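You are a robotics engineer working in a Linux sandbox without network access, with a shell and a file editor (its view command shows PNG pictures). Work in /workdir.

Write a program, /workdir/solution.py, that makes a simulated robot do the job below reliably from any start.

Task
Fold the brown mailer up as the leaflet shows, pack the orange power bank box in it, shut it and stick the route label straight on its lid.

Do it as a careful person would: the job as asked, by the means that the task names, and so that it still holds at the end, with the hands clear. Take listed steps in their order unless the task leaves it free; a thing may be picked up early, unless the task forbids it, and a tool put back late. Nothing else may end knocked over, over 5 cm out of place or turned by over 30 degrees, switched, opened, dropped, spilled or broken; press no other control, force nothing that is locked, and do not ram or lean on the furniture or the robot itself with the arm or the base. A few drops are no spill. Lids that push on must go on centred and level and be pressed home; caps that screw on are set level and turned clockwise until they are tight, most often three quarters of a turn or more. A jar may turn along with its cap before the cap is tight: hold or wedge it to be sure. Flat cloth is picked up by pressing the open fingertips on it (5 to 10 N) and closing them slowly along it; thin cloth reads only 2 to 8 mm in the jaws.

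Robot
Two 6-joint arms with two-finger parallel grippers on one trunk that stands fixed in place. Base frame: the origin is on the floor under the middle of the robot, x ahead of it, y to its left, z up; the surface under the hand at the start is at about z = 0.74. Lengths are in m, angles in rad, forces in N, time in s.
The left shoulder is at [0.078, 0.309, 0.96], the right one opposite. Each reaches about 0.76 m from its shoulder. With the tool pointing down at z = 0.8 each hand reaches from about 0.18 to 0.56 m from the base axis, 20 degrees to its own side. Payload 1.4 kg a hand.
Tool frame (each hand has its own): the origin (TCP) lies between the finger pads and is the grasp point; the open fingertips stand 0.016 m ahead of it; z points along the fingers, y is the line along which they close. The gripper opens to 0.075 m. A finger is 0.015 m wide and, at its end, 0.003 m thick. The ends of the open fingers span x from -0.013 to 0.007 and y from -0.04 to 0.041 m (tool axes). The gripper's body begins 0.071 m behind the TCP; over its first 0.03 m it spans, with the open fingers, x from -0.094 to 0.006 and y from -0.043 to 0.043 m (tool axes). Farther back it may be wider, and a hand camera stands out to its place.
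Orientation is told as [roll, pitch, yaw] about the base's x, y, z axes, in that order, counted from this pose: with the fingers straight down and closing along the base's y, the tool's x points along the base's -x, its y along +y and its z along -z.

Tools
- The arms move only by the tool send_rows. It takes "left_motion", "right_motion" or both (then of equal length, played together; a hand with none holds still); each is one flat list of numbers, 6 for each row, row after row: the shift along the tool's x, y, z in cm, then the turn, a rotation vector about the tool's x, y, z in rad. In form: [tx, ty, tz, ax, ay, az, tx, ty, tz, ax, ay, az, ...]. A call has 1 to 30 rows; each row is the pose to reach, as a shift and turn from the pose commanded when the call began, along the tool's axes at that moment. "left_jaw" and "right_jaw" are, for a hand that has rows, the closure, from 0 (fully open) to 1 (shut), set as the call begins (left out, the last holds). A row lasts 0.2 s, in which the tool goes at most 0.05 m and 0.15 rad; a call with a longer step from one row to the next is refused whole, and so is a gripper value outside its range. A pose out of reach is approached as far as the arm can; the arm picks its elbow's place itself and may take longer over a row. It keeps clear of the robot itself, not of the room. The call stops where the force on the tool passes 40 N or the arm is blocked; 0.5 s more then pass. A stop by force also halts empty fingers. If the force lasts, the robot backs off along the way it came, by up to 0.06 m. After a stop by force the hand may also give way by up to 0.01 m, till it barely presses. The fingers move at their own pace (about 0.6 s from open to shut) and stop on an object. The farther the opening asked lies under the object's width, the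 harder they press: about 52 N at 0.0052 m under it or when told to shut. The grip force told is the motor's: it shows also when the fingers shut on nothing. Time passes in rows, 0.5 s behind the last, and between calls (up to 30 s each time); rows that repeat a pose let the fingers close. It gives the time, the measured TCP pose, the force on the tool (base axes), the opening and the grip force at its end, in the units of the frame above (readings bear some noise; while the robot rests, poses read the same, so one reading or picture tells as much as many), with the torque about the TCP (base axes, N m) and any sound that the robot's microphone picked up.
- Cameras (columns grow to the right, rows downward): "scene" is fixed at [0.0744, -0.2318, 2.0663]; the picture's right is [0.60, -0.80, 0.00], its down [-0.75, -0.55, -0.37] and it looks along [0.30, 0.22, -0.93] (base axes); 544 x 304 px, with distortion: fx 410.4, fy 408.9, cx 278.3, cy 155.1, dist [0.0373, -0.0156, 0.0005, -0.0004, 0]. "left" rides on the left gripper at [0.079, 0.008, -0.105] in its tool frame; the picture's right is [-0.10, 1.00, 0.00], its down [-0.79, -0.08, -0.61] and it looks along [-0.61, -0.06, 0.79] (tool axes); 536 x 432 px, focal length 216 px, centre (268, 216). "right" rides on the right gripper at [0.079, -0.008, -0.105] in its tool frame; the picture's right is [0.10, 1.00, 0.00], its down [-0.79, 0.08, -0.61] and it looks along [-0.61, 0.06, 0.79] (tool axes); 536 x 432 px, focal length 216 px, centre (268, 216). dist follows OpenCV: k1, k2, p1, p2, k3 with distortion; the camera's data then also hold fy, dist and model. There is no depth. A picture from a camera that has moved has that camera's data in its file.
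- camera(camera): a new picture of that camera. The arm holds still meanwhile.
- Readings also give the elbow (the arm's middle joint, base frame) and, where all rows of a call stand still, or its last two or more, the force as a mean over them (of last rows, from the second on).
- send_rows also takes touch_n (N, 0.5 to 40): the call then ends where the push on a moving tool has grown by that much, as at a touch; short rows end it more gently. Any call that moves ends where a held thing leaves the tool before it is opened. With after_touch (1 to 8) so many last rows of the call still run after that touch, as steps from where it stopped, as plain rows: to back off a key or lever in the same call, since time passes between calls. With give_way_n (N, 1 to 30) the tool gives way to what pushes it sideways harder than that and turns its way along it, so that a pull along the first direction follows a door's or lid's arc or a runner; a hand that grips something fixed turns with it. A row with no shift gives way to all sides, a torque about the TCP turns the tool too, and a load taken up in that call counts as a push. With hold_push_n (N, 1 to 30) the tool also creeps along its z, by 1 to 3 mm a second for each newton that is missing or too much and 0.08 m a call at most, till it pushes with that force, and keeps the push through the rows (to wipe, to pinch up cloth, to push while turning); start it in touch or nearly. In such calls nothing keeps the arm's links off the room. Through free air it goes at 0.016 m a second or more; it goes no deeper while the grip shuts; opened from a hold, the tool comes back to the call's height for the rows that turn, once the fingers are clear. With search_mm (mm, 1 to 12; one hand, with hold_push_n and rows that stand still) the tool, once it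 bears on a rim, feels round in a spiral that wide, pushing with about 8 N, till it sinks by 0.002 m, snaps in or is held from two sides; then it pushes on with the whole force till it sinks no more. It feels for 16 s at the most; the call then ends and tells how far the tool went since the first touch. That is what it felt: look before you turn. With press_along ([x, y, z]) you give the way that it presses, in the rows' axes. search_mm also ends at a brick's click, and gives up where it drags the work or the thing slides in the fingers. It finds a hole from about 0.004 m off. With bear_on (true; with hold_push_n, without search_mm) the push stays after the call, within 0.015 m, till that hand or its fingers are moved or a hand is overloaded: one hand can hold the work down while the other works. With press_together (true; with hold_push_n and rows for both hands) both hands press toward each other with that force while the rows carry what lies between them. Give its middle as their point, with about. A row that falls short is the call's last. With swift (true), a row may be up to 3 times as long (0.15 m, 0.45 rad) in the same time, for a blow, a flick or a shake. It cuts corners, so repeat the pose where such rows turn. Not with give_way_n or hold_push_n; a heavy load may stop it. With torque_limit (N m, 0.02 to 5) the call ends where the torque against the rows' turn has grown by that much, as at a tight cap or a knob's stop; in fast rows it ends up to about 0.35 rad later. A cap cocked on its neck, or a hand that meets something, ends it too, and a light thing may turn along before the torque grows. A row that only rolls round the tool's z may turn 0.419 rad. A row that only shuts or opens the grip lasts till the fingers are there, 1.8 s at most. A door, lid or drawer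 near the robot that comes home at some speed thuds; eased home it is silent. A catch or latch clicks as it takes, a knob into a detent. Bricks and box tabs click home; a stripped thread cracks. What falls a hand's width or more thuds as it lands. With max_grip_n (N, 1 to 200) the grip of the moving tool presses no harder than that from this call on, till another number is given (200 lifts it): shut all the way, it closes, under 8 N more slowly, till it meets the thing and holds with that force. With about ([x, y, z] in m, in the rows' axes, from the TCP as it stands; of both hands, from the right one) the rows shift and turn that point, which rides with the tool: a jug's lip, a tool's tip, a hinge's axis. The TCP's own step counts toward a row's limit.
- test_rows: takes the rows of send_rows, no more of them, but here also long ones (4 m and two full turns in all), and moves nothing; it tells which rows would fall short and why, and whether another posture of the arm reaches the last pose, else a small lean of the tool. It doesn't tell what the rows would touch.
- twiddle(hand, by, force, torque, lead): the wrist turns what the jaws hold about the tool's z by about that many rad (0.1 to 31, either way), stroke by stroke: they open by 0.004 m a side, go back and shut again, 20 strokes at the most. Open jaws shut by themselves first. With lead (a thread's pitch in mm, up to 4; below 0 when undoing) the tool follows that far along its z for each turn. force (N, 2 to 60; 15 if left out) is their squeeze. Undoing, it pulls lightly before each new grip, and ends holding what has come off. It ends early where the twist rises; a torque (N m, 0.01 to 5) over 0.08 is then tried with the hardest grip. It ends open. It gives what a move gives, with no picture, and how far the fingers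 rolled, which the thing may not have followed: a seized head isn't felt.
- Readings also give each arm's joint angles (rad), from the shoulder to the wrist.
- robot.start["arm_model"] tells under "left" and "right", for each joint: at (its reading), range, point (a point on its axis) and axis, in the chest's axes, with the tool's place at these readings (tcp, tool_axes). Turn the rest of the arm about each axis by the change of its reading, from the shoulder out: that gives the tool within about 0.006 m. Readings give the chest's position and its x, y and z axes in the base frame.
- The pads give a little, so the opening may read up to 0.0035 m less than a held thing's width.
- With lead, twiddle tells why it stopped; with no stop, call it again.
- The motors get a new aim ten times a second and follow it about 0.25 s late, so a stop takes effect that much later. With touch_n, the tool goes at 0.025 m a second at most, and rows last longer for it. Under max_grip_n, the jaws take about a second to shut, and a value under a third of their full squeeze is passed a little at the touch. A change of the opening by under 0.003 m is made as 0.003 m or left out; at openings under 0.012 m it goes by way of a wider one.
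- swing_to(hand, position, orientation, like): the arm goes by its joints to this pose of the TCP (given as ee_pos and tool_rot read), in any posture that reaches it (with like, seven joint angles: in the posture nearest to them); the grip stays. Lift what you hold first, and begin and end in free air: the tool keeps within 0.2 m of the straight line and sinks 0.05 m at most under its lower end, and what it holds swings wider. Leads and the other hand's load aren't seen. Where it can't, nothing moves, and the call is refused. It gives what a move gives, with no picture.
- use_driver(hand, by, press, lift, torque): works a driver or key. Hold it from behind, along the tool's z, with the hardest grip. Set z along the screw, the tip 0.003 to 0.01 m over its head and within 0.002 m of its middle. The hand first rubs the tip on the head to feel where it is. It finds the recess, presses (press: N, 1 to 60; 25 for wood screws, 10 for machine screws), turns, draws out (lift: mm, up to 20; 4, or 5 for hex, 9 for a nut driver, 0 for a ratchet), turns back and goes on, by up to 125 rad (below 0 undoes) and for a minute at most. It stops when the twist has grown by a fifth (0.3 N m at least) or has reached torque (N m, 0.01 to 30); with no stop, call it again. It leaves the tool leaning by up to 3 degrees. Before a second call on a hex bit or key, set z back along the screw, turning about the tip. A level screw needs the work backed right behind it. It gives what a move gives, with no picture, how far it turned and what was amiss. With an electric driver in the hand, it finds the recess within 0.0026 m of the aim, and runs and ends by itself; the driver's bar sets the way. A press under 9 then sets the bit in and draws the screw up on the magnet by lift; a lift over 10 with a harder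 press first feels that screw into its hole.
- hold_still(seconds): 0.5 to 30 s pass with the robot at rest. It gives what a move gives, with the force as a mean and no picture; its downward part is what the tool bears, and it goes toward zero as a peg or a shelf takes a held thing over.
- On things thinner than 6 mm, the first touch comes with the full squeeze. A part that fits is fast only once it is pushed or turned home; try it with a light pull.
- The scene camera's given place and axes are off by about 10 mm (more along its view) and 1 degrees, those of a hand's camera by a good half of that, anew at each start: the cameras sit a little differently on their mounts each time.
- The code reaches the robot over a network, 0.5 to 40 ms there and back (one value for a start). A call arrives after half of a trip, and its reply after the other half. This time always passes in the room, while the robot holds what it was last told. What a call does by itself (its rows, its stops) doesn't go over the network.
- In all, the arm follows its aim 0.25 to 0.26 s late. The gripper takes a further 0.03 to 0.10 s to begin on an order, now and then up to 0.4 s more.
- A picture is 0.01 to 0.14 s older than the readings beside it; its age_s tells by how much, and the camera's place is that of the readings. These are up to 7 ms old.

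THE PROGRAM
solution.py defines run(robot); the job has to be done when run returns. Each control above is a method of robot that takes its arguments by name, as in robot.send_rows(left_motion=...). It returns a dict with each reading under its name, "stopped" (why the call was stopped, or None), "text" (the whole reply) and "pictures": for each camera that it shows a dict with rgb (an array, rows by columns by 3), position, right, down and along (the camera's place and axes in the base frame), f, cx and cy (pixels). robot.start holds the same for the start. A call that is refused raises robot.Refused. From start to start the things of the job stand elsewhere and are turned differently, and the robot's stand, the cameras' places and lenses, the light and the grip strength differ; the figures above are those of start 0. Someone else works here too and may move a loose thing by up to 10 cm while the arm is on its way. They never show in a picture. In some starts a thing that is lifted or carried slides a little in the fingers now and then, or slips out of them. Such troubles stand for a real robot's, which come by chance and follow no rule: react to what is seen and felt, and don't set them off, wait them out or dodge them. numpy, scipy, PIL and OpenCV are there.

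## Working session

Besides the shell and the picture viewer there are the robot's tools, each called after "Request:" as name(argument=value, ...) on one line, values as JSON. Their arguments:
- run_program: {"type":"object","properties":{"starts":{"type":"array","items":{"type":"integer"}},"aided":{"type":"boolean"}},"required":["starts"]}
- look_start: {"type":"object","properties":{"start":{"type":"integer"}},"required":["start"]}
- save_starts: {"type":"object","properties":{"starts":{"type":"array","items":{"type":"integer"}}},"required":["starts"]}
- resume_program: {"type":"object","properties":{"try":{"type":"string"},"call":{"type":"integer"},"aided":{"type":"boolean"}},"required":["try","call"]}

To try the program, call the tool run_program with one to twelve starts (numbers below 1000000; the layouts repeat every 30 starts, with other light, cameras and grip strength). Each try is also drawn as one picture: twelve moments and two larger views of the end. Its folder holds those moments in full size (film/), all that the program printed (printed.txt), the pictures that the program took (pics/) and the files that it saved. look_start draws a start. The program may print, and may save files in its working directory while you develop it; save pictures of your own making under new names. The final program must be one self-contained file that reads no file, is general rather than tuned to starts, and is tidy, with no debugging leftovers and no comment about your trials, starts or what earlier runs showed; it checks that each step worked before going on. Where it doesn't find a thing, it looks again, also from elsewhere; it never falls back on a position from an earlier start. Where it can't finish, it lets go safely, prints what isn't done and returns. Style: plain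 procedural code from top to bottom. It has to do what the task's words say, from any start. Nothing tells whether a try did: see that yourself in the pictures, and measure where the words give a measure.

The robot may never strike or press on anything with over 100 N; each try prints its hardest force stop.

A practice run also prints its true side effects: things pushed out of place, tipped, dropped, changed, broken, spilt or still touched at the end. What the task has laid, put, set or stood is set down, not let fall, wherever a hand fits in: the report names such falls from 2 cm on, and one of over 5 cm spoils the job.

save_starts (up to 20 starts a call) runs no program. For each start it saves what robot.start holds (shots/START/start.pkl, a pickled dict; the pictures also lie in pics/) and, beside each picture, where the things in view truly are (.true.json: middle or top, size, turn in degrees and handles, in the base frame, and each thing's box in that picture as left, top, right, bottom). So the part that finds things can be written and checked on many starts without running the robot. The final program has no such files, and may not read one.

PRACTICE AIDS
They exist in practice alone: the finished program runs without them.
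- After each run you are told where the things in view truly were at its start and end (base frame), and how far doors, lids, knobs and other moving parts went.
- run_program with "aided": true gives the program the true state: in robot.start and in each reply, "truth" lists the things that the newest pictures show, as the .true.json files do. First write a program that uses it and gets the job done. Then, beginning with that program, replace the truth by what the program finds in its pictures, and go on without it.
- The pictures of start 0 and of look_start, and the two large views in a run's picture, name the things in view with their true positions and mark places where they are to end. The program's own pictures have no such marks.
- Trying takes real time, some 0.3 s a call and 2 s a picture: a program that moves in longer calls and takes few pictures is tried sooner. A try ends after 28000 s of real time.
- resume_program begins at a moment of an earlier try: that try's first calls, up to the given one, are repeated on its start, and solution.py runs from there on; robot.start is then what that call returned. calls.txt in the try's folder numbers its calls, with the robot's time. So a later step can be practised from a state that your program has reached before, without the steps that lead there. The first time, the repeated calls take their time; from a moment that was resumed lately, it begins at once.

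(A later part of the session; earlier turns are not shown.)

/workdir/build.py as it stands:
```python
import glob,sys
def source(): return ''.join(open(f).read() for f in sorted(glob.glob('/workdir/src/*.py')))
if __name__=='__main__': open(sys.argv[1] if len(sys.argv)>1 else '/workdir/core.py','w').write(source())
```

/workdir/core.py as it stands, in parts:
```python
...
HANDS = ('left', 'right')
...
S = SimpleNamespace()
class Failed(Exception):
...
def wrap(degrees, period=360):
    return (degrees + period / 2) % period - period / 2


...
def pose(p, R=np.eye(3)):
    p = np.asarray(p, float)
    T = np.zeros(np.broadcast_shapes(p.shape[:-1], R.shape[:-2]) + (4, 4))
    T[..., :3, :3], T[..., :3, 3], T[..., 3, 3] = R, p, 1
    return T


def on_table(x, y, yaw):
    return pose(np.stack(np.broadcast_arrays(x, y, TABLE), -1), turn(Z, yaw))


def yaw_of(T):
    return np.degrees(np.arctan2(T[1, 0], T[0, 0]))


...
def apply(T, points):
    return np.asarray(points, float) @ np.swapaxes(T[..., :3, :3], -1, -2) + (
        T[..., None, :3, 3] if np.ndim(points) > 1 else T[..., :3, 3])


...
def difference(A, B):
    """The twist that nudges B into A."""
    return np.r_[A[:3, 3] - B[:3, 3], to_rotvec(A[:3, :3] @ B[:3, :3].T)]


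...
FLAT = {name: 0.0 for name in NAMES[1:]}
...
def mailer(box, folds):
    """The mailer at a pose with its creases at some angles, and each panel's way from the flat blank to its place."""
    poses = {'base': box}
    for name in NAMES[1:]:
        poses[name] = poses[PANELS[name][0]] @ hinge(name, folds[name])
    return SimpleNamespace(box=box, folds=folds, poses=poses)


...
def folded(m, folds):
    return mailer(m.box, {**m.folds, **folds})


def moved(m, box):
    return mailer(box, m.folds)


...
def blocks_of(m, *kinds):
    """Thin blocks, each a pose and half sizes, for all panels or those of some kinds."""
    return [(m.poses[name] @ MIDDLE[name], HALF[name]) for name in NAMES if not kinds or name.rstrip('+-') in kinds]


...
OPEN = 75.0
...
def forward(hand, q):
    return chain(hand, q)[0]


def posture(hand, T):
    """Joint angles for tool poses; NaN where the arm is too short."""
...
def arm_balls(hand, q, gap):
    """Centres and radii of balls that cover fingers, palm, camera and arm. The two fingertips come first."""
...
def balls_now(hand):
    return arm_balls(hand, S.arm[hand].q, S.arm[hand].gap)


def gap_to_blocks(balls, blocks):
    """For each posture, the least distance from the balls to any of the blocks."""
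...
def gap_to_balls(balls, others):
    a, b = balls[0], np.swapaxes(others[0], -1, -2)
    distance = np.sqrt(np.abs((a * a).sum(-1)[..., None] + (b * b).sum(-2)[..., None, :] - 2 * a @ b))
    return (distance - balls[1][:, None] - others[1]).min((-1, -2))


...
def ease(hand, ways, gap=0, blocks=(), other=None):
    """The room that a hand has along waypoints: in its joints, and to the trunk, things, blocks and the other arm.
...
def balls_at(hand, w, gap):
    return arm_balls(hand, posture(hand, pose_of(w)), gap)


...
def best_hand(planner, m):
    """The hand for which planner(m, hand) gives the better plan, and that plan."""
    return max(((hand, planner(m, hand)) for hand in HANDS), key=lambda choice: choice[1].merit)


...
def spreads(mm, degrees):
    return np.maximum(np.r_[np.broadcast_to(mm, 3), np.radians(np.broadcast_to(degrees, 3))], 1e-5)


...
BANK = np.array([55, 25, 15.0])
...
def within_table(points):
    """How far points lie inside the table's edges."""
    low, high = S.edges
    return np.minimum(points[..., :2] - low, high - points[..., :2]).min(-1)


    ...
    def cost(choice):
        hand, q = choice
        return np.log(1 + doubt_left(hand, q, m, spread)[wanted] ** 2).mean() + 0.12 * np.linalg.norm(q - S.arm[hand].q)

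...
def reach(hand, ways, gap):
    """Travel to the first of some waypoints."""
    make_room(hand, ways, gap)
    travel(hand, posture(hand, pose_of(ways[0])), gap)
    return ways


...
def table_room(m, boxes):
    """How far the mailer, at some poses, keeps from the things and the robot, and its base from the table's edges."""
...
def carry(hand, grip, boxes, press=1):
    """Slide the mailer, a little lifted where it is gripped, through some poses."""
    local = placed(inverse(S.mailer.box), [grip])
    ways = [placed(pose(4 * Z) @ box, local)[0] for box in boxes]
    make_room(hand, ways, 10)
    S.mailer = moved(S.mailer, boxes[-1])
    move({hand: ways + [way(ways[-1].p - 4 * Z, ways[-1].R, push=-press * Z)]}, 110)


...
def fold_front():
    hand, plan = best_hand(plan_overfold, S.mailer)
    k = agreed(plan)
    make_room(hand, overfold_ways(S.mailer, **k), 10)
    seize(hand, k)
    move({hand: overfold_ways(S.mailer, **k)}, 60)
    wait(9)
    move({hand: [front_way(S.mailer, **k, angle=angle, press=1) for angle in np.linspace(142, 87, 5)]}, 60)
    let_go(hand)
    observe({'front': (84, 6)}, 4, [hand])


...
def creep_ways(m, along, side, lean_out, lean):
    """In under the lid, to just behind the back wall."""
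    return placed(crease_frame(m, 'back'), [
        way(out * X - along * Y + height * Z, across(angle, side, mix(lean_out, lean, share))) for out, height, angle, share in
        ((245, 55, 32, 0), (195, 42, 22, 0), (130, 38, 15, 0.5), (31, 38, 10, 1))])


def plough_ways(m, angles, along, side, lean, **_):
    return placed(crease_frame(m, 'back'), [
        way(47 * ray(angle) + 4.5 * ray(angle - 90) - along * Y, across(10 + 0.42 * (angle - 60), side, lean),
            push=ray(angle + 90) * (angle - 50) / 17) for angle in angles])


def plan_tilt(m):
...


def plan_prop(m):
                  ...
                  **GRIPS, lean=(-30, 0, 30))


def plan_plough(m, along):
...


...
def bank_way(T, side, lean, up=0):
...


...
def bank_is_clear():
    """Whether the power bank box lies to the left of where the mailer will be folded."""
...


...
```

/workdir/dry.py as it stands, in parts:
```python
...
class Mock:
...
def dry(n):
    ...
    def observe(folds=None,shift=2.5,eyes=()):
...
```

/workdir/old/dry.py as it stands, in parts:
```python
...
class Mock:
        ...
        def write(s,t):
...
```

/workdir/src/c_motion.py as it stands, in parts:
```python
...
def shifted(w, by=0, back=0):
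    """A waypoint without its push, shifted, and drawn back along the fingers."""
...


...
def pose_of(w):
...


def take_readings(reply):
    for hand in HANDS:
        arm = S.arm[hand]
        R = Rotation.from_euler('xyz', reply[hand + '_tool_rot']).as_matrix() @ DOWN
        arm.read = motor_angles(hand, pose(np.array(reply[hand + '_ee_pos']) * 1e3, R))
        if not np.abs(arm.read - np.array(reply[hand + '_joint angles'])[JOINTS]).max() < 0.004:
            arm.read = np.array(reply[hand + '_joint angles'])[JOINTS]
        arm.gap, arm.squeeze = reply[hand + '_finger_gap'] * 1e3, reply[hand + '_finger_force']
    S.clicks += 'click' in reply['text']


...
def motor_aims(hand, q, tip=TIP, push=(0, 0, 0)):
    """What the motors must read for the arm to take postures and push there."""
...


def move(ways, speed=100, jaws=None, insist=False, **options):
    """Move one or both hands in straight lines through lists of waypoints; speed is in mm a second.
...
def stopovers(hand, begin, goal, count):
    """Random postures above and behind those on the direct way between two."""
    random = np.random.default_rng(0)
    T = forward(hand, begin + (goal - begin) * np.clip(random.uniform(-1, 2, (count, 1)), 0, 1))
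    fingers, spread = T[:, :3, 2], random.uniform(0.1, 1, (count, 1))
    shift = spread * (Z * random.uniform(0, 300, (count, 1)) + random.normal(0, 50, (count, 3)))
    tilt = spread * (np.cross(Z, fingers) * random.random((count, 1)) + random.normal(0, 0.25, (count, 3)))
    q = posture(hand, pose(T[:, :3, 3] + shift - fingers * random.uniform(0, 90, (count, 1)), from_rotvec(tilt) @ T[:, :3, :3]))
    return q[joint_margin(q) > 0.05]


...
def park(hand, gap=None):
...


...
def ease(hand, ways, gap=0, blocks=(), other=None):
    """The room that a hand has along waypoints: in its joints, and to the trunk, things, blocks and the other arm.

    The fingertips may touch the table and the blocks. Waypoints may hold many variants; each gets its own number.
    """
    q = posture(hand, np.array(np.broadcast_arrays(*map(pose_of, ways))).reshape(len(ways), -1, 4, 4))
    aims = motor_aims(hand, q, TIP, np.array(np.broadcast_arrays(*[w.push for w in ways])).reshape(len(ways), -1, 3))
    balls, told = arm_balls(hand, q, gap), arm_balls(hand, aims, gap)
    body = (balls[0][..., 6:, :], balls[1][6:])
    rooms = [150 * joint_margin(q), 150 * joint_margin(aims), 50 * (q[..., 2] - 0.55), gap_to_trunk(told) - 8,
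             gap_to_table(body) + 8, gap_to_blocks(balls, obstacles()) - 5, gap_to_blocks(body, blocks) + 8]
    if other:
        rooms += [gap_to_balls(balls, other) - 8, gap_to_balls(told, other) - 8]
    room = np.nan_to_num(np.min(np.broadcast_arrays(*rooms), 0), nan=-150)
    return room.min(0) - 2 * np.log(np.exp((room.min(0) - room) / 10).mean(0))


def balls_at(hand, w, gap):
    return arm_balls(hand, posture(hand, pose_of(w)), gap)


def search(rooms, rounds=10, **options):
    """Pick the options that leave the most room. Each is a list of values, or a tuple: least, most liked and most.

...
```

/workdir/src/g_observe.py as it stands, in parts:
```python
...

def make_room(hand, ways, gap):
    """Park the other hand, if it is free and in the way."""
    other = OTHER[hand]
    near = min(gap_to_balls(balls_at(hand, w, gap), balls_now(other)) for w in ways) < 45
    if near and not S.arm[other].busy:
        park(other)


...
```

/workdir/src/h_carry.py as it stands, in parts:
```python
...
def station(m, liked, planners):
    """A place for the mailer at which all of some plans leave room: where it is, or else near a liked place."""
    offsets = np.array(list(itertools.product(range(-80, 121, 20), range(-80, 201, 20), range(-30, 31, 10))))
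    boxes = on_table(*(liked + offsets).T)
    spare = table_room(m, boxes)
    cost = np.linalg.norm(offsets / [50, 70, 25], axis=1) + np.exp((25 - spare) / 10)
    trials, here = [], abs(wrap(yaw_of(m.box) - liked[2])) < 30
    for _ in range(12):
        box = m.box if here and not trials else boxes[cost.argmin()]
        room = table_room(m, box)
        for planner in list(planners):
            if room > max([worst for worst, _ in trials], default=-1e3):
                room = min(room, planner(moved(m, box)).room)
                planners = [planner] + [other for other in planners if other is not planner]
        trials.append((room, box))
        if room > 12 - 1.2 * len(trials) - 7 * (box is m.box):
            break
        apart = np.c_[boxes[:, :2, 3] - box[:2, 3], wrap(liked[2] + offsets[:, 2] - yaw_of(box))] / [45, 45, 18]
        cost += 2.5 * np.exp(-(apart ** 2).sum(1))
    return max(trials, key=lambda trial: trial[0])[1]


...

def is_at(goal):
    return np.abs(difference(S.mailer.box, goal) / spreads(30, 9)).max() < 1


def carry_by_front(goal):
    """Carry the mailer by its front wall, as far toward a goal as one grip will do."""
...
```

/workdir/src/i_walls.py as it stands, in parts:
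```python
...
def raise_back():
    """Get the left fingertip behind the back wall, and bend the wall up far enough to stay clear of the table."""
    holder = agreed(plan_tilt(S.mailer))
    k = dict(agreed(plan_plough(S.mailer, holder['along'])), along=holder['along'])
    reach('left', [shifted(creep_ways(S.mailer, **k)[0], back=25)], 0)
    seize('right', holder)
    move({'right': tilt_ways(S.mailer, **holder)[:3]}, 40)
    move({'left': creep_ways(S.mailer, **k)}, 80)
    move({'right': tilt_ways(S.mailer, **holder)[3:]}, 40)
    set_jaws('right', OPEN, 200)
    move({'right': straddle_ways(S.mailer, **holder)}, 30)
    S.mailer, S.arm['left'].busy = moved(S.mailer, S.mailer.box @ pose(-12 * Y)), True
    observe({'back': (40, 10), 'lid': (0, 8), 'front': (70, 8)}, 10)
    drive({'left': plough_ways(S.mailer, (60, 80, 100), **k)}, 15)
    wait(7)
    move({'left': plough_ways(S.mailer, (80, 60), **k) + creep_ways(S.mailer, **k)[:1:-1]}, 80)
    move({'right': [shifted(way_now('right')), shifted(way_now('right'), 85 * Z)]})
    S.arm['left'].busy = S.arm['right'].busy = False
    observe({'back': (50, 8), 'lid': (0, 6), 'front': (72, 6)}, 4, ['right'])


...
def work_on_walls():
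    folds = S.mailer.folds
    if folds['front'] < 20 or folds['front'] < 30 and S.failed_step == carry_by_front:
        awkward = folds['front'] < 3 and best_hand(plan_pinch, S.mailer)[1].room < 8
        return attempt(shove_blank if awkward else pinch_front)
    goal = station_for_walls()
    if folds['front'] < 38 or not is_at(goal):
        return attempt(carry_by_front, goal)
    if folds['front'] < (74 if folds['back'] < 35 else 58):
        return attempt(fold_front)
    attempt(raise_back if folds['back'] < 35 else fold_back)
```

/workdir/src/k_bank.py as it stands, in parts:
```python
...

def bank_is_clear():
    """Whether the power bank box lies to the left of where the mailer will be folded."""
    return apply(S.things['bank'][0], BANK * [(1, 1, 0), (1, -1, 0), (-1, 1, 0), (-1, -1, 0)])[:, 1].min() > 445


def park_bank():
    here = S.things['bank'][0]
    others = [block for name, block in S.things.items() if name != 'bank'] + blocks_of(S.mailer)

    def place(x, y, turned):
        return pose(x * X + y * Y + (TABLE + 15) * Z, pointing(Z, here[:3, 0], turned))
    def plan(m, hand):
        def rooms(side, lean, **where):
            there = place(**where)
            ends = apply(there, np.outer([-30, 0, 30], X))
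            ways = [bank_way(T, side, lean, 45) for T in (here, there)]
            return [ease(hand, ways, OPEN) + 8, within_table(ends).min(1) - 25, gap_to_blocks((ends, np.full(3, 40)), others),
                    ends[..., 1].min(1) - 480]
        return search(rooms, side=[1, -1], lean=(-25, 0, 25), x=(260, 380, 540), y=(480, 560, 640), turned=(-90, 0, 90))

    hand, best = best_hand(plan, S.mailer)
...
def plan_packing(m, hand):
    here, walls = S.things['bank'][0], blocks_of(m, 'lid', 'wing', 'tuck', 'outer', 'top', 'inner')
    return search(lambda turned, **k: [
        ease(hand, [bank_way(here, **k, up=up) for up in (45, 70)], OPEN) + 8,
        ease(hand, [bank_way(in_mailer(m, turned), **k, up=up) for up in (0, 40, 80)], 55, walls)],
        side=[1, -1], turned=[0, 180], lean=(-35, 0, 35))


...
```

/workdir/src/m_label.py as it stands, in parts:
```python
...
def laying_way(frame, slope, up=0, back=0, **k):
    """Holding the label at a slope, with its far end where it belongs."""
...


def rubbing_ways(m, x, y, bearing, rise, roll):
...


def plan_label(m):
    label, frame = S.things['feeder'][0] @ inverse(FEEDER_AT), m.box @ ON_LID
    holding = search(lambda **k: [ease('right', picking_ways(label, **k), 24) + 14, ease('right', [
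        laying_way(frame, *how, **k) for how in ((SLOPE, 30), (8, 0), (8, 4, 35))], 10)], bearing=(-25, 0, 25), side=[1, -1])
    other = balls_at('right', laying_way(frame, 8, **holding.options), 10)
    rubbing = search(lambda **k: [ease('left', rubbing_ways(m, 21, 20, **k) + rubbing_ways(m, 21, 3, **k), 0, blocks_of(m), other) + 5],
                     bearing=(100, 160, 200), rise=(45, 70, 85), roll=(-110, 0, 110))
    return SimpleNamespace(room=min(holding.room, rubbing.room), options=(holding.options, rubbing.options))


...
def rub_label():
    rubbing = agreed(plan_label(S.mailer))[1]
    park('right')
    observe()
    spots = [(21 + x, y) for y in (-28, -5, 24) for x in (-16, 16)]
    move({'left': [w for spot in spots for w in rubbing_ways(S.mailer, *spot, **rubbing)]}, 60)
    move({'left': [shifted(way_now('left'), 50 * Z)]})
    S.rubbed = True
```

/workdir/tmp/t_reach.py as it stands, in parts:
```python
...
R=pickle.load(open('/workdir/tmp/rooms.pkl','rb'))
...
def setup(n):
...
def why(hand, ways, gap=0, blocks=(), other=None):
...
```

```bash
cd /workdir; python - <<'E'
p='src/g_observe.py'; s=open(p).read()
s=s.replace("def make_room(hand, ways, gap):","def make_room(hand, ways):").replace("balls_at(hand, w, gap), balls_now(other)) for w in ways) < 45","balls_at(hand, w, OPEN), balls_now(other)) for w in ways) < 40").replace("make_room(hand, ways, gap)","make_room(hand, ways)")
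open(p,'w').write(s)
E
sed -i 's/make_room(hand, ways, 10)/make_room(hand, ways)/; s/make_room(hand, overfold_ways(S.mailer, \*\*k), 10)/make_room(hand, overfold_ways(S.mailer, **k))/' src/*.py; grep -n make_room src/*.py
python build.py; time timeout 500 python dry.py 22 2>&1 | tail -20; grep -v '^  [0-9o]' tmp/dry/22/log.txt | cut -c1-200 | tail -22
```

```text
src/g_observe.py:108:def make_room(hand, ways):
src/g_observe.py:118:    make_room(hand, ways)
src/h_carry.py:168:    make_room(hand, ways)
src/i_walls.py:41:    make_room(hand, overfold_ways(S.mailer, **k))
  ! stick_label:2382>move right trunk 47 hands -6 things 341
  ! stick_label:2385>move right trunk 46 hands -4 things 347
287 rub_label went wrong: the right hand has no free way
295 Done.
22 cabyfr(410,60,0) cabyfr(410,20,-85) cabysi(410,120,-92) low: [] t=649 calls=298 cpu=24
== 186 roll_side + at (410,120,-92) t=410 cpu=13
    plan 15 rise=40 lean_out=1 lean=36
== 202 let_go left 30 65 at (410,120,-92) t=435 cpu=15
== 204 pack_bank at (410,120,-92) t=437 cpu=18
    plan 24 side=-1 turned=0 lean=2
== 216 fold_wing + at (410,120,-92) t=461 cpu=18
    plan 26 along=1 side=-1 lean=-21 slant=37 lid=-16 tuck=89
    plan 26 bearing_out=-5 rise_out=31 roll_out=-1 bearing=20 rise=9 roll=-14
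== 235 fold_wing - at (410,120,-92) t=501 cpu=19
    plan 26 along=0 side=-1 lean=31 slant=6 lid=-16 tuck=108
    plan 25 bearing_out=5 rise_out=30 roll_out=-85 bearing=23 rise=21 roll=-52
== 255 shut_lid at (410,120,-92) t=549 cpu=20
    plan 15 bearing=173 rise=50 roll=-2 bearing=-41 rise=50 roll=-13
== 270 stick_label at (410,120,-92) t=578 cpu=21
    plan 18 bearing=11 side=1 bearing=144 rise=69 roll=-19
== 287 rub_label at (410,120,-92) t=619 cpu=21
    plan 18 bearing=11 side=1 bearing=144 rise=69 roll=-19
!! 287 rub_label went wrong: the right hand has no free way
== 291 rub_label at (410,120,-92) t=623 cpu=23
    plan 18 bearing=11 side=1 bearing=144 rise=69 roll=-19
!! 295 Done.
end 298 t=649 cpu=24
real	0m24.051s
user	0m23.474s
sys	0m0.572s
```

```bash
cd /workdir; sed -n 2376,2390p core.py; grep -A18 '== 270' tmp/dry/22/log.txt
```

```text
    move({'right': [laying_way(frame, SLOPE, 12, **k)]}, 40)
    settle('right')
    reach('left', [shifted(rubbing_ways(S.mailer, 21, 20, **rubbing)[0], 60 * Z)], 0)
    S.labelled = True
    move({'right': [laying_way(frame, slope, **k) for slope in (SLOPE, 28, 21, 14, 8)]}, 30)
    move({'left': rubbing_ways(S.mailer, 21, 20, **rubbing) + rubbing_ways(S.mailer, 21, 3, **rubbing)[:3]}, 40)
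    move({'right': [laying_way(frame, 8, 4, **k)]}, jaws={'right': 12}, max_grip_n=200)
    S.arm['right'].busy = False
    wait(0.5)
    move({'right': [laying_way(frame, 8, 4, 35, **k)]}, 30)
    move({'left': rubbing_ways(S.mailer, 21, 3, **rubbing)[3:]})


def rub_label():
    rubbing = agreed(plan_label(S.mailer))[1]
== 270 stick_label at (410,120,-92) t=578 cpu=21
    plan 18 bearing=11 side=1 bearing=144 rise=69 roll=-19
  271 stick_label:2354>travel 
  272 stick_label:2360>reach>travel 
  273 stick_label:2362>move 
  274 stick_label:2364>grasp>set_jaws 
  275 stick_label:2364>grasp>wait 
  276 stick_label:2365>move 
  277 stick_label:2369>approach>reach>make_room>park>travel 
  278 stick_label:2369>approach>reach>travel 
  obs 278  
  279 stick_label:2371>see_label>travel 
  obs 279  
  280 stick_label:2376>move 
  281 stick_label:2378>reach>travel 
  282 stick_label:2380>move 
  283 stick_label:2381>move 
  284 stick_label:2382>move 
  285 stick_label:2384>wait 
```

```bash
cd /workdir; python - <<'E'
p='src/c_motion.py'; s=open(p).read()
s=s.replace('''def balls_at(hand, w, gap):
    return arm_balls(hand, posture(hand, pose_of(w)), gap)
''','''def balls_at(hand, w, gap):
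    """Balls that cover an arm at a waypoint, both where it is and where it is told to be."""
    q = posture(hand, pose_of(w))
    centres, radii = arm_balls(hand, np.array([q, motor_aims(hand, q, w.tip, w.push)]), gap)
    return np.vstack(centres), np.tile(radii, 2)
''')
open(p,'w').write(s)
p='src/m_label.py'; s=open(p).read()
s=s.replace("""    move({'left': rubbing_ways(S.mailer, 21, 3, **rubbing)[3:]})
""","""    move({'left': [shifted(rubbing_ways(S.mailer, 21, 3, **rubbing)[3], back=back) for back in (0, 50)]})
""")
s=s.replace("""    other = balls_at('right', laying_way(frame, 8, **holding.options), 10)""","""    other = balls_at('right', laying_way(frame, 8, 4, **holding.options), 12)""")
s=s.replace("""    move({'left': [w for spot in spots for w in rubbing_ways(S.mailer, *spot, **rubbing)]}, 60)
""","""    ways = [w for spot in spots for w in rubbing_ways(S.mailer, *spot, **rubbing)]
    reach('left', [shifted(ways[0], 25 * Z)], 0)
    move({'left': ways}, 60)
""")
open(p,'w').write(s)
E
python build.py; (for n in $(seq 0 2 29); do timeout 300 python dry.py $n 2>&1 | tail -12; done > tmp/dryA.txt &  for n in $(seq 1 2 29); do timeout 300 python dry.py $n 2>&1 | tail -12; done > tmp/dryB.txt; wait); cat tmp/dryA.txt tmp/dryB.txt | cut -c1-180 | grep -v Done
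```

```text
4 park_bank went wrong: there is no room for the hand
6 park_bank went wrong: there is no room for the hand
8 park_bank went wrong: there is no room for the hand
10 park_bank went wrong: there is no room for the hand
12 park_bank went wrong: there is no room for the hand
14 Not done: the power bank box is in the way
0  low: ['-49', '-49', '-49', '-49', '-49'] t=18 calls=16 cpu=1
  ! fold_ear:1878>move right trunk 156 hands 150 things -4
  ! stick_label:2385>move right trunk 40 hands 2 things 245
  ! stick_label:2388>move right trunk 45 hands -1 things 256
2 cabyfr(410,60,0) cabyfr(410,60,0) cabyfr(410,20,-85) low: [] t=697 calls=321 cpu=25
4 cabyfr(410,60,0) cabyfr(410,20,-85) cabysi(410,120,-92) cabysi(435,50,-90) low: [] t=656 calls=297 cpu=29
6 cabyfr(410,60,0) cabyfr(410,20,-85) low: [] t=656 calls=299 cpu=23
90 raise_back went wrong: the left hand cannot reach its goal
93 raise_back went wrong: the left hand cannot reach its goal
96 raise_back went wrong: the left hand cannot reach its goal
99 raise_back went wrong: the left hand cannot reach its goal
102 raise_back went wrong: the left hand cannot reach its goal
105 raise_back went wrong: the left hand cannot reach its goal
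108 raise_back went wrong: the left hand cannot reach its goal
111 raise_back went wrong: the left hand cannot reach its goal
114 raise_back went wrong: the left hand cannot reach its goal
117 raise_back went wrong: the left hand cannot reach its goal
120 Not done: the front and back walls are not up
8 cabyfr(410,120,-10) low: ['-0', '-0', '-0', '-0', '-0', '-0', '-0', '-0', '-0', '-0', '-0', '-0', '-0', '-0', '-0', '-0', '-0'] t=194 calls=123 cpu=83
  ! stick_label:2385>move right trunk 40 hands 2 things 312
  ! stick_label:2388>move right trunk 45 hands -1 things 322
10 cabyfr(410,60,0) cabyfr(410,20,-85) low: [] t=671 calls=297 cpu=25
12 cabyfr(410,60,0) cabyfr(410,20,-85) low: ['6'] t=659 calls=298 cpu=24
14 cabyfr(390,60,0) cabyfr(390,100,-75) cabysi(410,180,-82) low: [] t=647 calls=296 cpu=29
269 stick_label went wrong: there is no room for the hand
271 stick_label went wrong: there is no room for the hand
273 stick_label went wrong: there is no room for the hand
275 Not done: the label is not on the lid
16 cabyfr(410,60,0) cabyfr(410,20,-85) low: ['-7', '-7', '-7'] t=593 calls=279 cpu=37
  ! stick_label:2385>move right trunk 40 hands 2 things 323
  ! stick_label:2388>move right trunk 45 hands -1 things 324
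18 cabyfr(410,60,0) cabyfr(410,20,-85) low: [] t=648 calls=297 cpu=26
  ! stick_label:2385>move right trunk 43 hands -2 things 276
  ! stick_label:2388>move right trunk 42 hands 0 things 279
298 rub_label went wrong: the right hand has no free way
20 cabyfr(390,60,0) cabyfr(390,60,0) cabyfr(390,20,-95) cabysi(410,120,-92) low: [] t=660 calls=310 cpu=28
  ! stick_label:2385>move right trunk 47 hands 1 things 341
  ! stick_label:2388>move right trunk 46 hands 2 things 347
287 rub_label went wrong: the right hand has no free way
22 cabyfr(410,60,0) cabyfr(410,20,-85) cabysi(410,120,-92) low: [] t=651 calls=299 cpu=27
  ! stick_label:2385>move right trunk 38 hands 3 things 292
  ! stick_label:2388>move right trunk 43 hands -0 things 303
24 cabyfr(410,60,0) cabyfr(410,20,-85) low: [] t=644 calls=297 cpu=24
  ! roll_side:1957>move left trunk 32 hands 4 things 279
26 cabyfr(424,-50,28) cabyfr(410,20,-85) cabysi(410,120,-92) cabysi(435,50,-90) low: ['7'] t=655 calls=298 cpu=31
  ! roll_side:1953>move right trunk 52 hands 3 things 121
290 rub_label went wrong: the right hand has no free way
292 While backing off: the right hand cannot reach [299.  55. 864.]
292 rub_label went wrong: the right hand has no free way
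294 While backing off: the right hand cannot reach [299.  55. 864.]
294 Not done: the label is not rubbed down
297 While backing off: the right hand cannot reach [299.  55. 864.]
28 cabyfr(410,60,0) cabyfr(390,40,-95) low: ['6', '7'] t=634 calls=298 cpu=29
  ! stick_label:2385>move right trunk 40 hands 2 things 258
  ! stick_label:2388>move right trunk 45 hands -1 things 269
1 cabyfr(410,60,0) cabyfr(410,60,0) cabyfr(410,20,-85) low: [] t=685 calls=319 cpu=24
  ! stick_label:2385>move right trunk 43 hands -2 things 307
  ! stick_label:2388>move right trunk 42 hands 0 things 311
285 rub_label went wrong: the right hand has no free way
3 cabyfr(410,60,0) cabyfr(410,60,-85) cabysi(410,120,-92) low: [] t=639 calls=297 cpu=25
  ! carry_by_front:1607>gather>land>move right trunk -4 hands 453 things 177
5 shbl cabyfr(390,60,0) cabyfr(410,20,-85) low: [] t=673 calls=303 cpu=23
  ! stick_label:2385>move right trunk 46 hands 0 things 318
  ! stick_label:2388>move right trunk 45 hands 2 things 322
289 rub_label went wrong: the right hand has no free way
7 cabyfr(410,60,0) cabyfr(410,40,-85) cabysi(410,120,-92) low: [] t=660 calls=301 cpu=26
  ! stick_label:2385>move right trunk 49 hands -1 things 276
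  ! stick_label:2388>move right trunk 46 hands -0 things 279
291 rub_label went wrong: the right hand has no free way
9 cabyfr(410,60,0) cabyfr(390,100,-75) cabysi(410,120,-102) low: [] t=671 calls=303 cpu=27
4 park_bank went wrong: there is no room for the hand
6 park_bank went wrong: there is no room for the hand
8 park_bank went wrong: there is no room for the hand
10 park_bank went wrong: there is no room for the hand
12 park_bank went wrong: there is no room for the hand
14 Not done: the power bank box is in the way
11  low: ['-21', '-21', '-21', '-21', '-21'] t=16 calls=16 cpu=1
  ! stick_label:2385>move right trunk 40 hands 2 things 307
  ! stick_label:2388>move right trunk 45 hands -1 things 319
13 cabyfr(410,60,0) cabyfr(410,20,-85) low: [] t=656 calls=296 cpu=24
15 shbl cabyfr(430,60,0) cabyfr(430,60,0) cabyfr(430,20,-85) low: [] t=696 calls=322 cpu=27
17 cabyfr(430,60,0) cabyfr(430,20,-85) low: [] t=675 calls=298 cpu=24
  ! stick_label:2385>move right trunk 36 hands 1 things 276
19 cabyfr(410,60,0) cabyfr(390,40,-95) cabysi(410,200,-92) low: [] t=615 calls=284 cpu=27
107 raise_back went wrong: the left hand cannot reach its goal
110 raise_back went wrong: the left hand cannot reach its goal
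113 raise_back went wrong: the left hand cannot reach its goal
116 raise_back went wrong: the left hand cannot reach its goal
119 raise_back went wrong: the left hand cannot reach its goal
122 raise_back went wrong: the left hand cannot reach its goal
125 raise_back went wrong: the left hand cannot reach its goal
128 raise_back went wrong: the left hand cannot reach its goal
131 raise_back went wrong: the left hand cannot reach its goal
134 raise_back went wrong: the left hand cannot reach its goal
137 Not done: the front and back walls are not up
21 cabyfr(370,100,-10) cabyfr(370,100,-10) low: ['2', '2', '2', '2', '2', '2', '2', '2', '2', '2', '2', '2', '2', '2', '2', '2'] t=207 calls=140 cpu=54
  ! stick_label:2385>move right trunk 36 hands 1 things 273
23 cabyfr(370,0,-20) cabyfr(430,80,-55) cabysi(410,200,-92) low: [] t=624 calls=293 cpu=31
  ! stick_label:2385>move right trunk 48 hands 0 things 360
  ! stick_label:2388>move right trunk 47 hands 2 things 363
308 rub_label went wrong: the right hand has no free way
25 cabyfr(410,60,0) cabyfr(410,60,0) cabyfr(410,20,-85) cabysi(410,120,-92) low: [] t=684 calls=319 cpu=30
  ! stick_label:2385>move right trunk 40 hands 2 things 309
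  ! stick_label:2388>move right trunk 45 hands -1 things 319
27 cabyfr(410,60,0) cabyfr(410,20,-85) low: [] t=647 calls=297 cpu=25
  ! stick_label:2385>move right trunk 44 hands -1 things 300
  ! stick_label:2388>move right trunk 44 hands 1 things 306
286 rub_label went wrong: the right hand has no free way
29 cabyfr(410,60,0) cabyfr(410,20,-85) cabysi(410,120,-92) low: [] t=642 calls=297 cpu=29
```

```bash
cd /workdir; cat > tmp/t_bank.py <<'E'
import sys; sys.path.insert(0,'/workdir/tmp')
from t_reach import *
for n in range(30):
    setup(n); T=S.things['bank'][0]; out=[]
    for side in (1,-1):
        r=[ease('left',[bank_way(T,side,l,45)],OPEN)[0] for l in (-40,-25,0,25,40)]; out.append(np.array(r))
    print(n,T[:2,3],'%.0f'%yaw_of(T),bank_is_clear(),*out,'edges',S.edges[1],'blank',S.mailer.box[:2,3],'%.0f'%yaw_of(S.mailer.box))
E
python tmp/t_bank.py
```

```text
0 [632. 143.] -160 False [  23. -150. -150. -150. -150.] [ -63.  -58. -150. -150. -150.] edges [996. 744.] blank [409. -14.] -97
1 [334. 255.] 118 False [23. 23. 24. 23. 23.] [ 23.  23.  -5. -48. -75.] edges [984. 776.] blank [452.  21.] 172
2 [335. 403.] -104 False [23. 23. 24. 23. 23.] [ 23.  23.   2. -40. -68.] edges [988. 796.] blank [454. 114.] 174
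3 [553. 372.] 137 False [  23.   23.   -9. -150. -150.] [  -2.   -4.  -18. -150. -150.] edges [936. 744.] blank [381.  80.] -75
4 [501. 357.] -143 False [  23.   23.   24. -150. -150.] [ -71.  -68.  -78.  -98. -150.] edges [988. 740.] blank [494.  -8.] 40
5 [305. 244.] -157 False [-13.   3.  24.  23.  23.] [ -12.  -15.  -52.  -88. -108.] edges [900. 624.] blank [264. -49.] -88
6 [399. 316.] -50 False [-71. -45.  -9.  20.  23.] [ 4. 23. 24. 23. 23.] edges [936. 640.] blank [453. -21.] -33
7 [337. 327.] -91 False [23. 23. 24. 23. 23.] [23. 23. 24. 23. -3.] edges [988. 744.] blank [474.  16.] -40
8 [317. 461.] 119 False [11. 23. 24. 23. 23.] [23. 23. 24. 23. 23.] edges [936. 840.] blank [344. 185.] -52
9 [408. 486.] 107 False [-2. 23. 24. 23. 23.] [23. 23. 24. 23. 23.] edges [988. 784.] blank [390. 214.] -70
10 [493. 362.] -67 False [-10.  16.  24.  23.  23.] [-11.  22.  24.  23.  23.] edges [996. 744.] blank [482.  30.] -65
11 [622. 478.] -27 False [-150. -150. -150.  -30.  -34.] [-150. -150. -150. -150.   20.] edges [996. 792.] blank [440. 137.] -39
12 [505. 279.] 37 False [-150.  -74.  -50.  -36.  -36.] [-150. -150.   24.   23.   23.] edges [996. 600.] blank [447. -13.] 81
13 [423. 179.] 1 False [-131. -121. -106.  -97.  -99.] [-150.  -21.   24.   23.   23.] edges [996. 680.] blank [493. -25.] -123
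14 [401. 419.] -55 False [-18.  11.  24.  23.  23.] [23. 23. 24. 23. 23.] edges [940. 792.] blank [393.  93.] 45
15 [460. 420.] -104 False [  23.   23.   24.   13. -150.] [ 23.  23.   6. -26. -52.] edges [996. 740.] blank [533.  51.] 101
16 [436. 331.] -4 False [-149. -145. -138. -134. -135.] [-150.  -21.   24.   23.   23.] edges [996. 648.] blank [477. -60.] -95
17 [545. 309.] -81 False [-1. 18. 24. 23. 23.] [-150.    1.   21.   23.   23.] edges [996. 680.] blank [425. -52.] -90
18 [498. 252.] -160 False [  23.   23.   24. -150. -150.] [ -81.  -79.  -88. -106. -150.] edges [992. 688.] blank [509. -80.] 78
19 [368. 548.] -144 True [  23.   23.   24. -150. -150.] [-155. -154. -155. -158. -159.] edges [944. 684.] blank [409. 230.] -27
20 [548. 511.] 50 True [-150. -150.  -88.  -82.  -87.] [-150. -150. -150.   23.   23.] edges [948. 840.] blank [437. 270.] 131
21 [415. 449.] 80 False [-58. -33.   1.  23.  23.] [-23.  23.  24.  23.  23.] edges [896. 752.] blank [292. 179.] -149
22 [404. 321.] 10 False [-153. -150. -144. -140. -140.] [-150.   10.   24.   23.   23.] edges [940. 692.] blank [358.  -9.] -56
23 [465. 417.] -120 False [  23.   23.   24. -150. -150.] [-18. -20. -37. -65. -85.] edges [936. 844.] blank [374. 120.] -128
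24 [274. 235.] 175 False [-49. -15.  24.  23.  23.] [ -92. -105. -125. -139. -146.] edges [936. 656.] blank [382.  36.] -111
25 [386. 421.] 137 False [23. 23. 24. 23. 21.] [ 23.  23.  20. -18. -46.] edges [996. 800.] blank [483. 208.] -135
26 [565. 209.] 43 False [-150. -150.  -14.    1.    3.] [-150. -150. -150.   23.   23.] edges [888. 636.] blank [424. -50.] 28
27 [462. 384.] -85 False [23. 23. 24. 23. 23.] [23. 23. 24. 23. 12.] edges [988. 636.] blank [426.   0.] 72
28 [524. 470.] -110 False [  23.   23.   -3. -150. -150.] [  -7.   -8.  -22. -150. -150.] edges [996. 844.] blank [461. 129.] -120
29 [327. 240.] -163 False [ 4. 20. 24. 23. 12.] [ -33.  -45.  -72. -101. -117.] edges [932. 692.] blank [466. -51.] -11
```

```bash
cd /workdir; cat > tmp/t_w.py <<'E'
import sys; sys.path.insert(0,'/workdir/tmp')
from t_reach import *
for n in (8,21):
    setup(n); S.things['bank']=(pose([380,560,755]),BANK)
    print(n,'feeder',S.things['feeder'][0][:2,3],'leaflet',R[n]['leaflet'][:2,3],yaw_of(R[n]['leaflet']),'edge',S.edges[0])
    for b in ((410,60,0),(390,60,0),(370,60,0),(410,120,-10),(370,100,-10),(350,80,0),(370,120,0),(370,140,10)):
        m=mailer(on_table(*b),{**FLAT,'front':80}); pp=plan_prop(m); pl=plan_plough(m,pp.options['along'])
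        print(b,'table %.0f prop %.0f tilt %.0f over %.0f plough %.0f'%(table_room(m,m.box),pp.room,plan_tilt(m).room,best_hand(plan_overfold,folded(m,{'front':50}))[1].room,pl.room),{k:round(float(v)) for k,v in pl.options.items()})
        if pl.room<10: why('left',creep_ways(m,pp.options['along'],**pl.options)+plough_ways(m,(70,110,154),pp.options['along'],**pl.options))
E
python tmp/t_w.py
```

```text
8 feeder [ 423. -188.] leaflet [683.  61.] -87.0 edge [ 208. -540.]
(410, 60, 0) table 57 prop 25 tilt -21 over 25 plough 23 {'side': 1, 'lean_out': -28, 'lean': -1}
(390, 60, 0) table 52 prop 25 tilt -20 over 25 plough 23 {'side': 1, 'lean_out': -31, 'lean': -1}
(370, 60, 0) table 32 prop 25 tilt -14 over 25 plough 22 {'side': 1, 'lean_out': -30, 'lean': -1}
(410, 120, -10) table 56 prop 25 tilt 25 over 25 plough -0 {'side': 1, 'lean_out': -23, 'lean': -17}
    joint [ 3.  2.  8. 24. 29. 70. 99.] [3 3 3 4 4 4 2]
    elbow [21. 27. 35. 53. 61. 76. 81.] 
    table [69. 34.  4. -0. 32. 60. 50.] 
    things [ 35.   5.  -2.  92. 111. 194. 222.] 
(370, 100, -10) table 32 prop 25 tilt 16 over 25 plough 2 {'side': 1, 'lean_out': -35, 'lean': -18}
    joint [67. 47. 39. 21. 27. 72. 68.] [4 4 4 4 4 4 2]
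    table [68. 41. 11. 12. 32. 60. 50.] 
    things [ 44.  -0.   1. 107. 129. 211. 238.] 
(350, 80, 0) table 12 prop 25 tilt 1 over 25 plough 3 {'side': 1, 'lean_out': -29, 'lean': -3}
    joint [74. 52. 44. 23. 29. 76. 82.] [4 4 4 4 4 4 2]
    trunk [ 2.  2. 20. 44. 43. 43. 40.] 
    table [69. 43. 11.  8. 33. 61. 50.] 
    things [ 48.   2.  23. 137. 158. 234. 225.] 
(370, 120, 0) table 32 prop 25 tilt 13 over 25 plough -11 {'side': 1, 'lean_out': -14, 'lean': -4}
    joint [28. 27. 24. 33. 35. 72. 93.] [3 3 3 4 4 4 2]
    table [ 70.  30.  -1. -12.  21.  61.  50.] 
    things [ 37. -13. -13.  93. 108. 197. 249.] 
(370, 140, 10) table 32 prop 25 tilt 12 over 25 plough -13 {'side': 1, 'lean_out': -14, 'lean': -26}
    joint [48. 49. 43. -4. 12.  2. 11.] [3 3 4 3 3 2 2]
    trunk [-13. -13. -10. -10.  -5.   7.   5.] 
    table [70. 30.  9. 19. 31. 59. 48.] 
    things [ 41.  -4. -14. 121. 138. 202. 267.] 
21 feeder [ 532. -253.] leaflet [611. 154.] -100.0 edge [ 180. -568.]
(410, 60, 0) table -35 prop 25 tilt 25 over 25 plough 23 {'side': 1, 'lean_out': -28, 'lean': -1}
(390, 60, 0) table -16 prop 25 tilt 25 over 25 plough 23 {'side': 1, 'lean_out': -31, 'lean': -1}
(370, 60, 0) table 8 prop 25 tilt 25 over 25 plough 22 {'side': 1, 'lean_out': -30, 'lean': -1}
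(410, 120, -10) table -24 prop 25 tilt 25 over 25 plough -0 {'side': 1, 'lean_out': -23, 'lean': -17}
    joint [ 3.  2.  8. 24. 29. 70. 99.] [3 3 3 4 4 4 2]
    elbow [21. 27. 35. 53. 61. 76. 81.] 
    table [69. 34.  4. -0. 32. 60. 50.] 
    things [ 35.   5.  -2.  92. 111. 165. 168.] 
(370, 100, -10) table 16 prop 25 tilt 25 over 25 plough 2 {'side': 1, 'lean_out': -35, 'lean': -18}
    joint [67. 47. 39. 21. 27. 72. 68.] [4 4 4 4 4 4 2]
    table [68. 41. 11. 12. 32. 60. 50.] 
    things [ 44.  -0.   1. 107. 129. 199. 201.] 
(350, 80, 0) table 12 prop 25 tilt 25 over 25 plough 3 {'side': 1, 'lean_out': -29, 'lean': -3}
    joint [74. 52. 44. 23. 29. 76. 82.] [4 4 4 4 4 4 2]
    trunk [ 2.  2. 20. 44. 43. 43. 40.] 
    table [69. 43. 11.  8. 33. 61. 50.] 
    things [ 48.   2.  23. 137. 158. 209. 202.] 
(370, 120, 0) table 17 prop 25 tilt 25 over 25 plough -11 {'side': 1, 'lean_out': -14, 'lean': -4}
    joint [28. 27. 24. 33. 35. 72. 93.] [3 3 3 4 4 4 2]
    table [ 70.  30.  -1. -12.  21.  61.  50.] 
    things [ 37. -13. -13.  93. 108. 197. 191.] 
(370, 140, 10) table 24 prop 25 tilt 25 over 25 plough -13 {'side': 1, 'lean_out': -14, 'lean': -26}
    joint [48. 49. 43. -4. 12.  2. 11.] [3 3 4 3 3 2 2]
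    trunk [-13. -13. -10. -10.  -5.   7.   5.] 
    table [70. 30.  9. 19. 31. 59. 48.] 
    things [ 41.  -4. -14. 121. 138. 202. 250.] 
```

```bash
cd /workdir; python - <<'E'
def sub(p,*pairs):
    s=open(p).read()
    for a,b in pairs:
        assert a in s,(p,a)
        s=s.replace(a,b)
    open(p,'w').write(s)
sub('src/c_motion.py',("gap_to_balls(told, other) - 8]","gap_to_balls(told, other) - 16]"),
 ("""    random = np.random.default_rng(0)
    smooth""","""    random = np.random.default_rng(S.failures)
    smooth"""),
 ("""    random = np.random.default_rng(0)
    T = forward(hand, begin""","""    random = np.random.default_rng(S.failures)
    T = forward(hand, begin"""))
sub('src/h_carry.py',("""    trials, here = [], abs(wrap(yaw_of(m.box) - liked[2])) < 30
    for _ in range(12):
        box = m.box if here and not trials else boxes[cost.argmin()]
        room = table_room(m, box)
        for planner in list(planners):
            if room > max([worst for worst, _ in trials], default=-1e3):
                room = min(room, planner(moved(m, box)).room)
                planners = [planner] + [other for other in planners if other is not planner]
        trials.append((room, box))
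        if room > 12 - 1.2 * len(trials) - 7 * (box is m.box):
            break
""","""    trials, here = [], abs(wrap(yaw_of(m.box) - liked[2])) < 38
    for _ in range(12):
        box = m.box if here and not trials else boxes[cost.argmin()]
        bonus = (box is m.box) * (13 if S.last_step in (carry_by_front, carry_by_side) else 7)
        room = table_room(m, box) + bonus
        for planner in list(planners):
            if room > max([worst for worst, _ in trials], default=-1e3):
                room = min(room, planner(moved(m, box)).room + bonus)
                planners = [planner] + [other for other in planners if other is not planner]
        trials.append((room, box))
        if room > 14 - 1.2 * len(trials):
            break
"""),
('''def is_at(goal):
    return np.abs(difference(S.mailer.box, goal) / spreads(30, 9)).max() < 1


''',''))
sub('src/i_walls.py',("not is_at(goal)","goal is not S.mailer.box"),("reach('left', [shifted(creep_ways(S.mailer, **k)[0], back=25)], 0)","reach('left', creep_ways(S.mailer, **k), 0)"))
sub('src/j_sides.py',("not is_at(goal)","goal is not S.mailer.box"))
sub('src/l_lid.py',("not is_at(goal)","goal is not S.mailer.box"))
sub('src/m_label.py',("    park('right')\n    observe()","    for hand in HANDS:\n        park(hand)\n    observe()"),("0, blocks_of(m), other) + 5]","0, blocks_of(m), other)]"))
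sub('src/k_bank.py',
('''def bank_is_clear():
    """Whether the power bank box lies to the left of where the mailer will be folded."""
    return apply(S.things['bank'][0], BANK * [(1, 1, 0), (1, -1, 0), (-1, 1, 0), (-1, -1, 0)])[:, 1].min() > 445
''','''def bank_is_clear():
    """Whether the power bank box lies well to the left of where the mailer will be folded, and in easy reach."""
    T = S.things['bank'][0]
    return apply(T, BANK * [(1, 1, 0), (1, -1, 0), (-1, 1, 0), (-1, -1, 0)])[:, 1].min() > 450 and 410 < T[0, 3] < 540


def room_at_bank(hand, T, side, lean):
    return np.minimum(ease(hand, [bank_way(T, side, lean, up) for up in (45, 70)], OPEN) + 4,
                      ease(hand, [bank_way(T, side, lean)], OPEN) + 20)
'''),
('''            ways = [bank_way(T, side, lean, 45) for T in (here, there)]
            return [ease(hand, ways, OPEN) + 8, within_table(ends).min(1) - 25, gap_to_blocks((ends, np.full(3, 40)), others),
                    ends[..., 1].min(1) - 480]
        return search(rooms, side=[1, -1], lean=(-25, 0, 25), x=(260, 380, 540), y=(480, 560, 640), turned=(-90, 0, 90))
''','''            return [room_at_bank(hand, T, side, lean) for T in (here, there)] + [
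                within_table(ends).min(1) - 25, gap_to_blocks((ends, np.full(3, 40)), others), ends[..., 1].min(1) - 495]
        return search(rooms, 16, side=[1, -1], lean=(-45, 0, 45), x=(435, 470, 515), y=(500, 550, 640), turned=(-120, 0, 120))
'''),
("        ease(hand, [bank_way(here, **k, up=up) for up in (45, 70)], OPEN) + 8,\n","        room_at_bank(hand, here, **k),\n"))
E
cat > tmp/dryall.sh <<'E'
cd /workdir; python build.py
L=${@:-$(seq 0 29)}
printf '%s\n' $L | xargs -P2 -I{} sh -c 'timeout 300 python dry.py {} 2>&1 | grep -v Done | tail -5 > tmp/dry/{}.txt'
for n in $L; do cat tmp/dry/$n.txt; done | cut -c1-170
E
bash tmp/dryall.sh
```

```text
  ! stick_label:2387>move right trunk 36 hands 2 things 388
0 cabyfr(410,60,0) cabyfr(410,20,-85) cabysi(410,200,-92) low: [] t=657 calls=295 cpu=25
  ! stick_label:2387>move right trunk 36 hands 2 things 319
1 cabyfr(410,60,0) cabyfr(410,60,0) cabyfr(410,20,-85) cabysi(410,200,-92) low: [] t=682 calls=317 cpu=26
  ! stick_label:2387>move right trunk 36 hands 2 things 360
2 cabyfr(410,60,0) cabyfr(410,60,0) cabyfr(410,20,-85) cabysi(410,200,-92) low: [] t=682 calls=317 cpu=29
  ! stick_label:2387>move right trunk 36 hands 2 things 312
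3 cabyfr(410,60,0) cabyfr(410,60,-85) cabysi(410,200,-92) low: [] t=640 calls=294 cpu=27
270 stick_label went wrong: the right hand cannot reach its goal
273 stick_label went wrong: the right hand cannot reach its goal
276 stick_label went wrong: the right hand cannot reach its goal
278 Not done: the label is not on the lid
4 cabyfr(410,60,0) cabyfr(410,20,-85) cabysi(410,200,-92) low: ['1', '1', '1'] t=598 calls=282 cpu=41
  ! carry_by_front:1604>gather>land>move right trunk -4 hands 453 things 177
5 shbl cabyfr(390,60,0) cabyfr(410,20,-85) cabysi(410,200,-92) cabysi(435,90,-90) low: ['7', '7'] t=682 calls=304 cpu=42
6 cabyfr(410,60,0) cabyfr(410,20,-85) cabysi(410,200,-92) cabysi(435,90,-90) low: ['7', '7'] t=663 calls=300 cpu=39
271 stick_label went wrong: the right hand cannot reach its goal
274 stick_label went wrong: the right hand cannot reach its goal
277 stick_label went wrong: the right hand cannot reach its goal
279 Not done: the label is not on the lid
7 cabyfr(410,60,0) cabyfr(410,40,-85) cabysi(410,200,-92) low: ['1', '1', '1'] t=600 calls=283 cpu=37
8 cabyfr(390,220,10) cabyfr(450,60,-55) cabysi(410,220,-102) cabysi(435,150,-80) low: ['5', '7'] t=669 calls=301 cpu=54
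  ! roll_side:1954>move left trunk -5 hands 46 things 293
  ! stick_label:2387>move right trunk 34 hands 1 things 222
9 cabyfr(410,60,0) cabyfr(390,100,-75) cabysi(410,120,-102) cabysi(375,50,-100) low: [] t=660 calls=299 cpu=36
  ! stick_label:2387>move right trunk 36 hands 2 things 394
10 cabyfr(410,60,0) cabyfr(410,20,-85) cabysi(410,200,-92) low: [] t=667 calls=297 cpu=26
281 stick_label went wrong: the left hand cannot reach its goal
284 stick_label went wrong: the right hand has no free way
  ! stick_label:2387>move right trunk 44 hands 1 things 271
  ! stick_label:2390>move right trunk 42 hands 1 things 275
11 cabyfr(410,60,0) cabyfr(390,100,-75) cabysi(410,120,-102) low: ['1'] t=684 calls=315 cpu=37
12 cabyfr(410,60,0) cabyfr(410,20,-85) cabysi(430,180,-102) cabysi(435,90,-90) low: ['7', '7'] t=676 calls=300 cpu=36
  ! stick_label:2387>move right trunk 36 hands 2 things 430
13 cabyfr(410,60,0) cabyfr(410,20,-85) cabysi(410,200,-92) low: [] t=660 calls=297 cpu=28
  ! roll_side:1954>move left trunk -3 hands 47 things 292
14 cabyfr(390,60,0) cabyfr(390,100,-75) cabysi(410,200,-112) cabysi(435,150,-80) low: [] t=664 calls=300 cpu=46
15 shbl cabyfr(430,60,0) cabyfr(430,60,0) cabyfr(430,20,-85) low: ['6', '6', '6'] t=705 calls=323 cpu=28
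271 stick_label went wrong: there is no room for the hand
273 stick_label went wrong: there is no room for the hand
275 stick_label went wrong: there is no room for the hand
277 Not done: the label is not on the lid
16 cabyfr(410,60,0) cabyfr(410,20,-85) cabysi(410,200,-92) cabysi(375,50,-80) low: ['-7', '-7', '-7'] t=591 calls=281 cpu=59
17 cabyfr(430,60,0) cabyfr(430,20,-85) low: ['6', '6', '6'] t=678 calls=298 cpu=23
  ! stick_label:2387>move right trunk 36 hands 2 things 323
18 cabyfr(410,60,0) cabyfr(410,20,-85) cabysi(410,200,-92) low: [] t=647 calls=295 cpu=27
  ! roll_side:1954>move left trunk -2 hands 38 things 195
  ! roll_side:1955>let_go>move left trunk -6 hands 57 things 210
  ! stick_label:2387>move right trunk 36 hands 2 things 276
19 cabyfr(410,60,0) cabyfr(350,-20,-85) cabysi(410,200,-92) low: [] t=648 calls=297 cpu=30
  ! stick_label:2387>move right trunk 36 hands 2 things 277
20 cabyfr(390,60,0) cabyfr(390,60,0) cabyfr(390,20,-95) cabysi(410,200,-92) low: [] t=672 calls=316 cpu=27
  ! carry_by_front:1604>gather>land>move left trunk -0 hands 535 things 239
  ! carry_by_front:1604>gather>move left trunk -10 hands 529 things 217
  ! stick_label:2387>move right trunk 36 hands 2 things 255
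21 cabyfr(370,140,10) cabyfr(370,140,10) cabyfr(410,40,-85) cabysi(410,200,-92) low: ['3', '5'] t=672 calls=318 cpu=37
22 cabyfr(410,60,0) cabyfr(410,20,-85) cabysi(410,200,-92) low: [] t=652 calls=296 cpu=27
  ! stick_label:2387>move right trunk 36 hands 2 things 273
23 cabyfr(410,140,0) cabyfr(430,80,-55) cabysi(410,200,-92) low: [] t=646 calls=298 cpu=29
271 stick_label went wrong: the right hand cannot reach its goal
274 stick_label went wrong: the right hand cannot reach its goal
277 stick_label went wrong: the right hand cannot reach its goal
279 Not done: the label is not on the lid
24 cabyfr(410,60,0) cabyfr(410,20,-85) cabysi(410,200,-92) cabysi(435,90,-90) low: ['7', '7', '7'] t=604 calls=283 cpu=36
  ! stick_label:2387>move right trunk 64 hands 2 things 321
  ! stick_label:2390>move right trunk 62 hands 3 things 325
25 cabyfr(410,60,0) cabyfr(410,60,0) cabyfr(410,20,-85) cabysi(410,200,-92) cabysi(435,90,-90) low: ['7', '7'] t=688 calls=318 cpu=38
26 cabyfr(424,-50,28) cabyfr(390,60,0) cabyfr(410,20,-85) cabysi(410,200,-92) cabysi(435,90,-90) low: ['7', '7'] t=670 calls=308 cpu=40
  ! stick_label:2387>move right trunk 63 hands 1 things 334
  ! stick_label:2390>move right trunk 60 hands 3 things 340
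27 cabyfr(410,60,0) cabyfr(410,20,-85) cabysi(410,200,-92) cabysi(435,90,-90) low: [] t=651 calls=296 cpu=40
  ! stick_label:2387>move right trunk 43 hands 2 things 301
  ! stick_label:2390>move right trunk 40 hands 3 things 305
28 cabyfr(410,60,0) cabyfr(410,100,-75) cabysi(410,140,-102) low: [] t=658 calls=299 cpu=28
270 stick_label went wrong: the right hand cannot reach its goal
273 stick_label went wrong: the right hand cannot reach its goal
276 stick_label went wrong: the right hand cannot reach its goal
278 Not done: the label is not on the lid
29 cabyfr(410,60,0) cabyfr(410,20,-85) cabysi(410,200,-92) low: ['7', '7', '7'] t=596 calls=282 cpu=28
```

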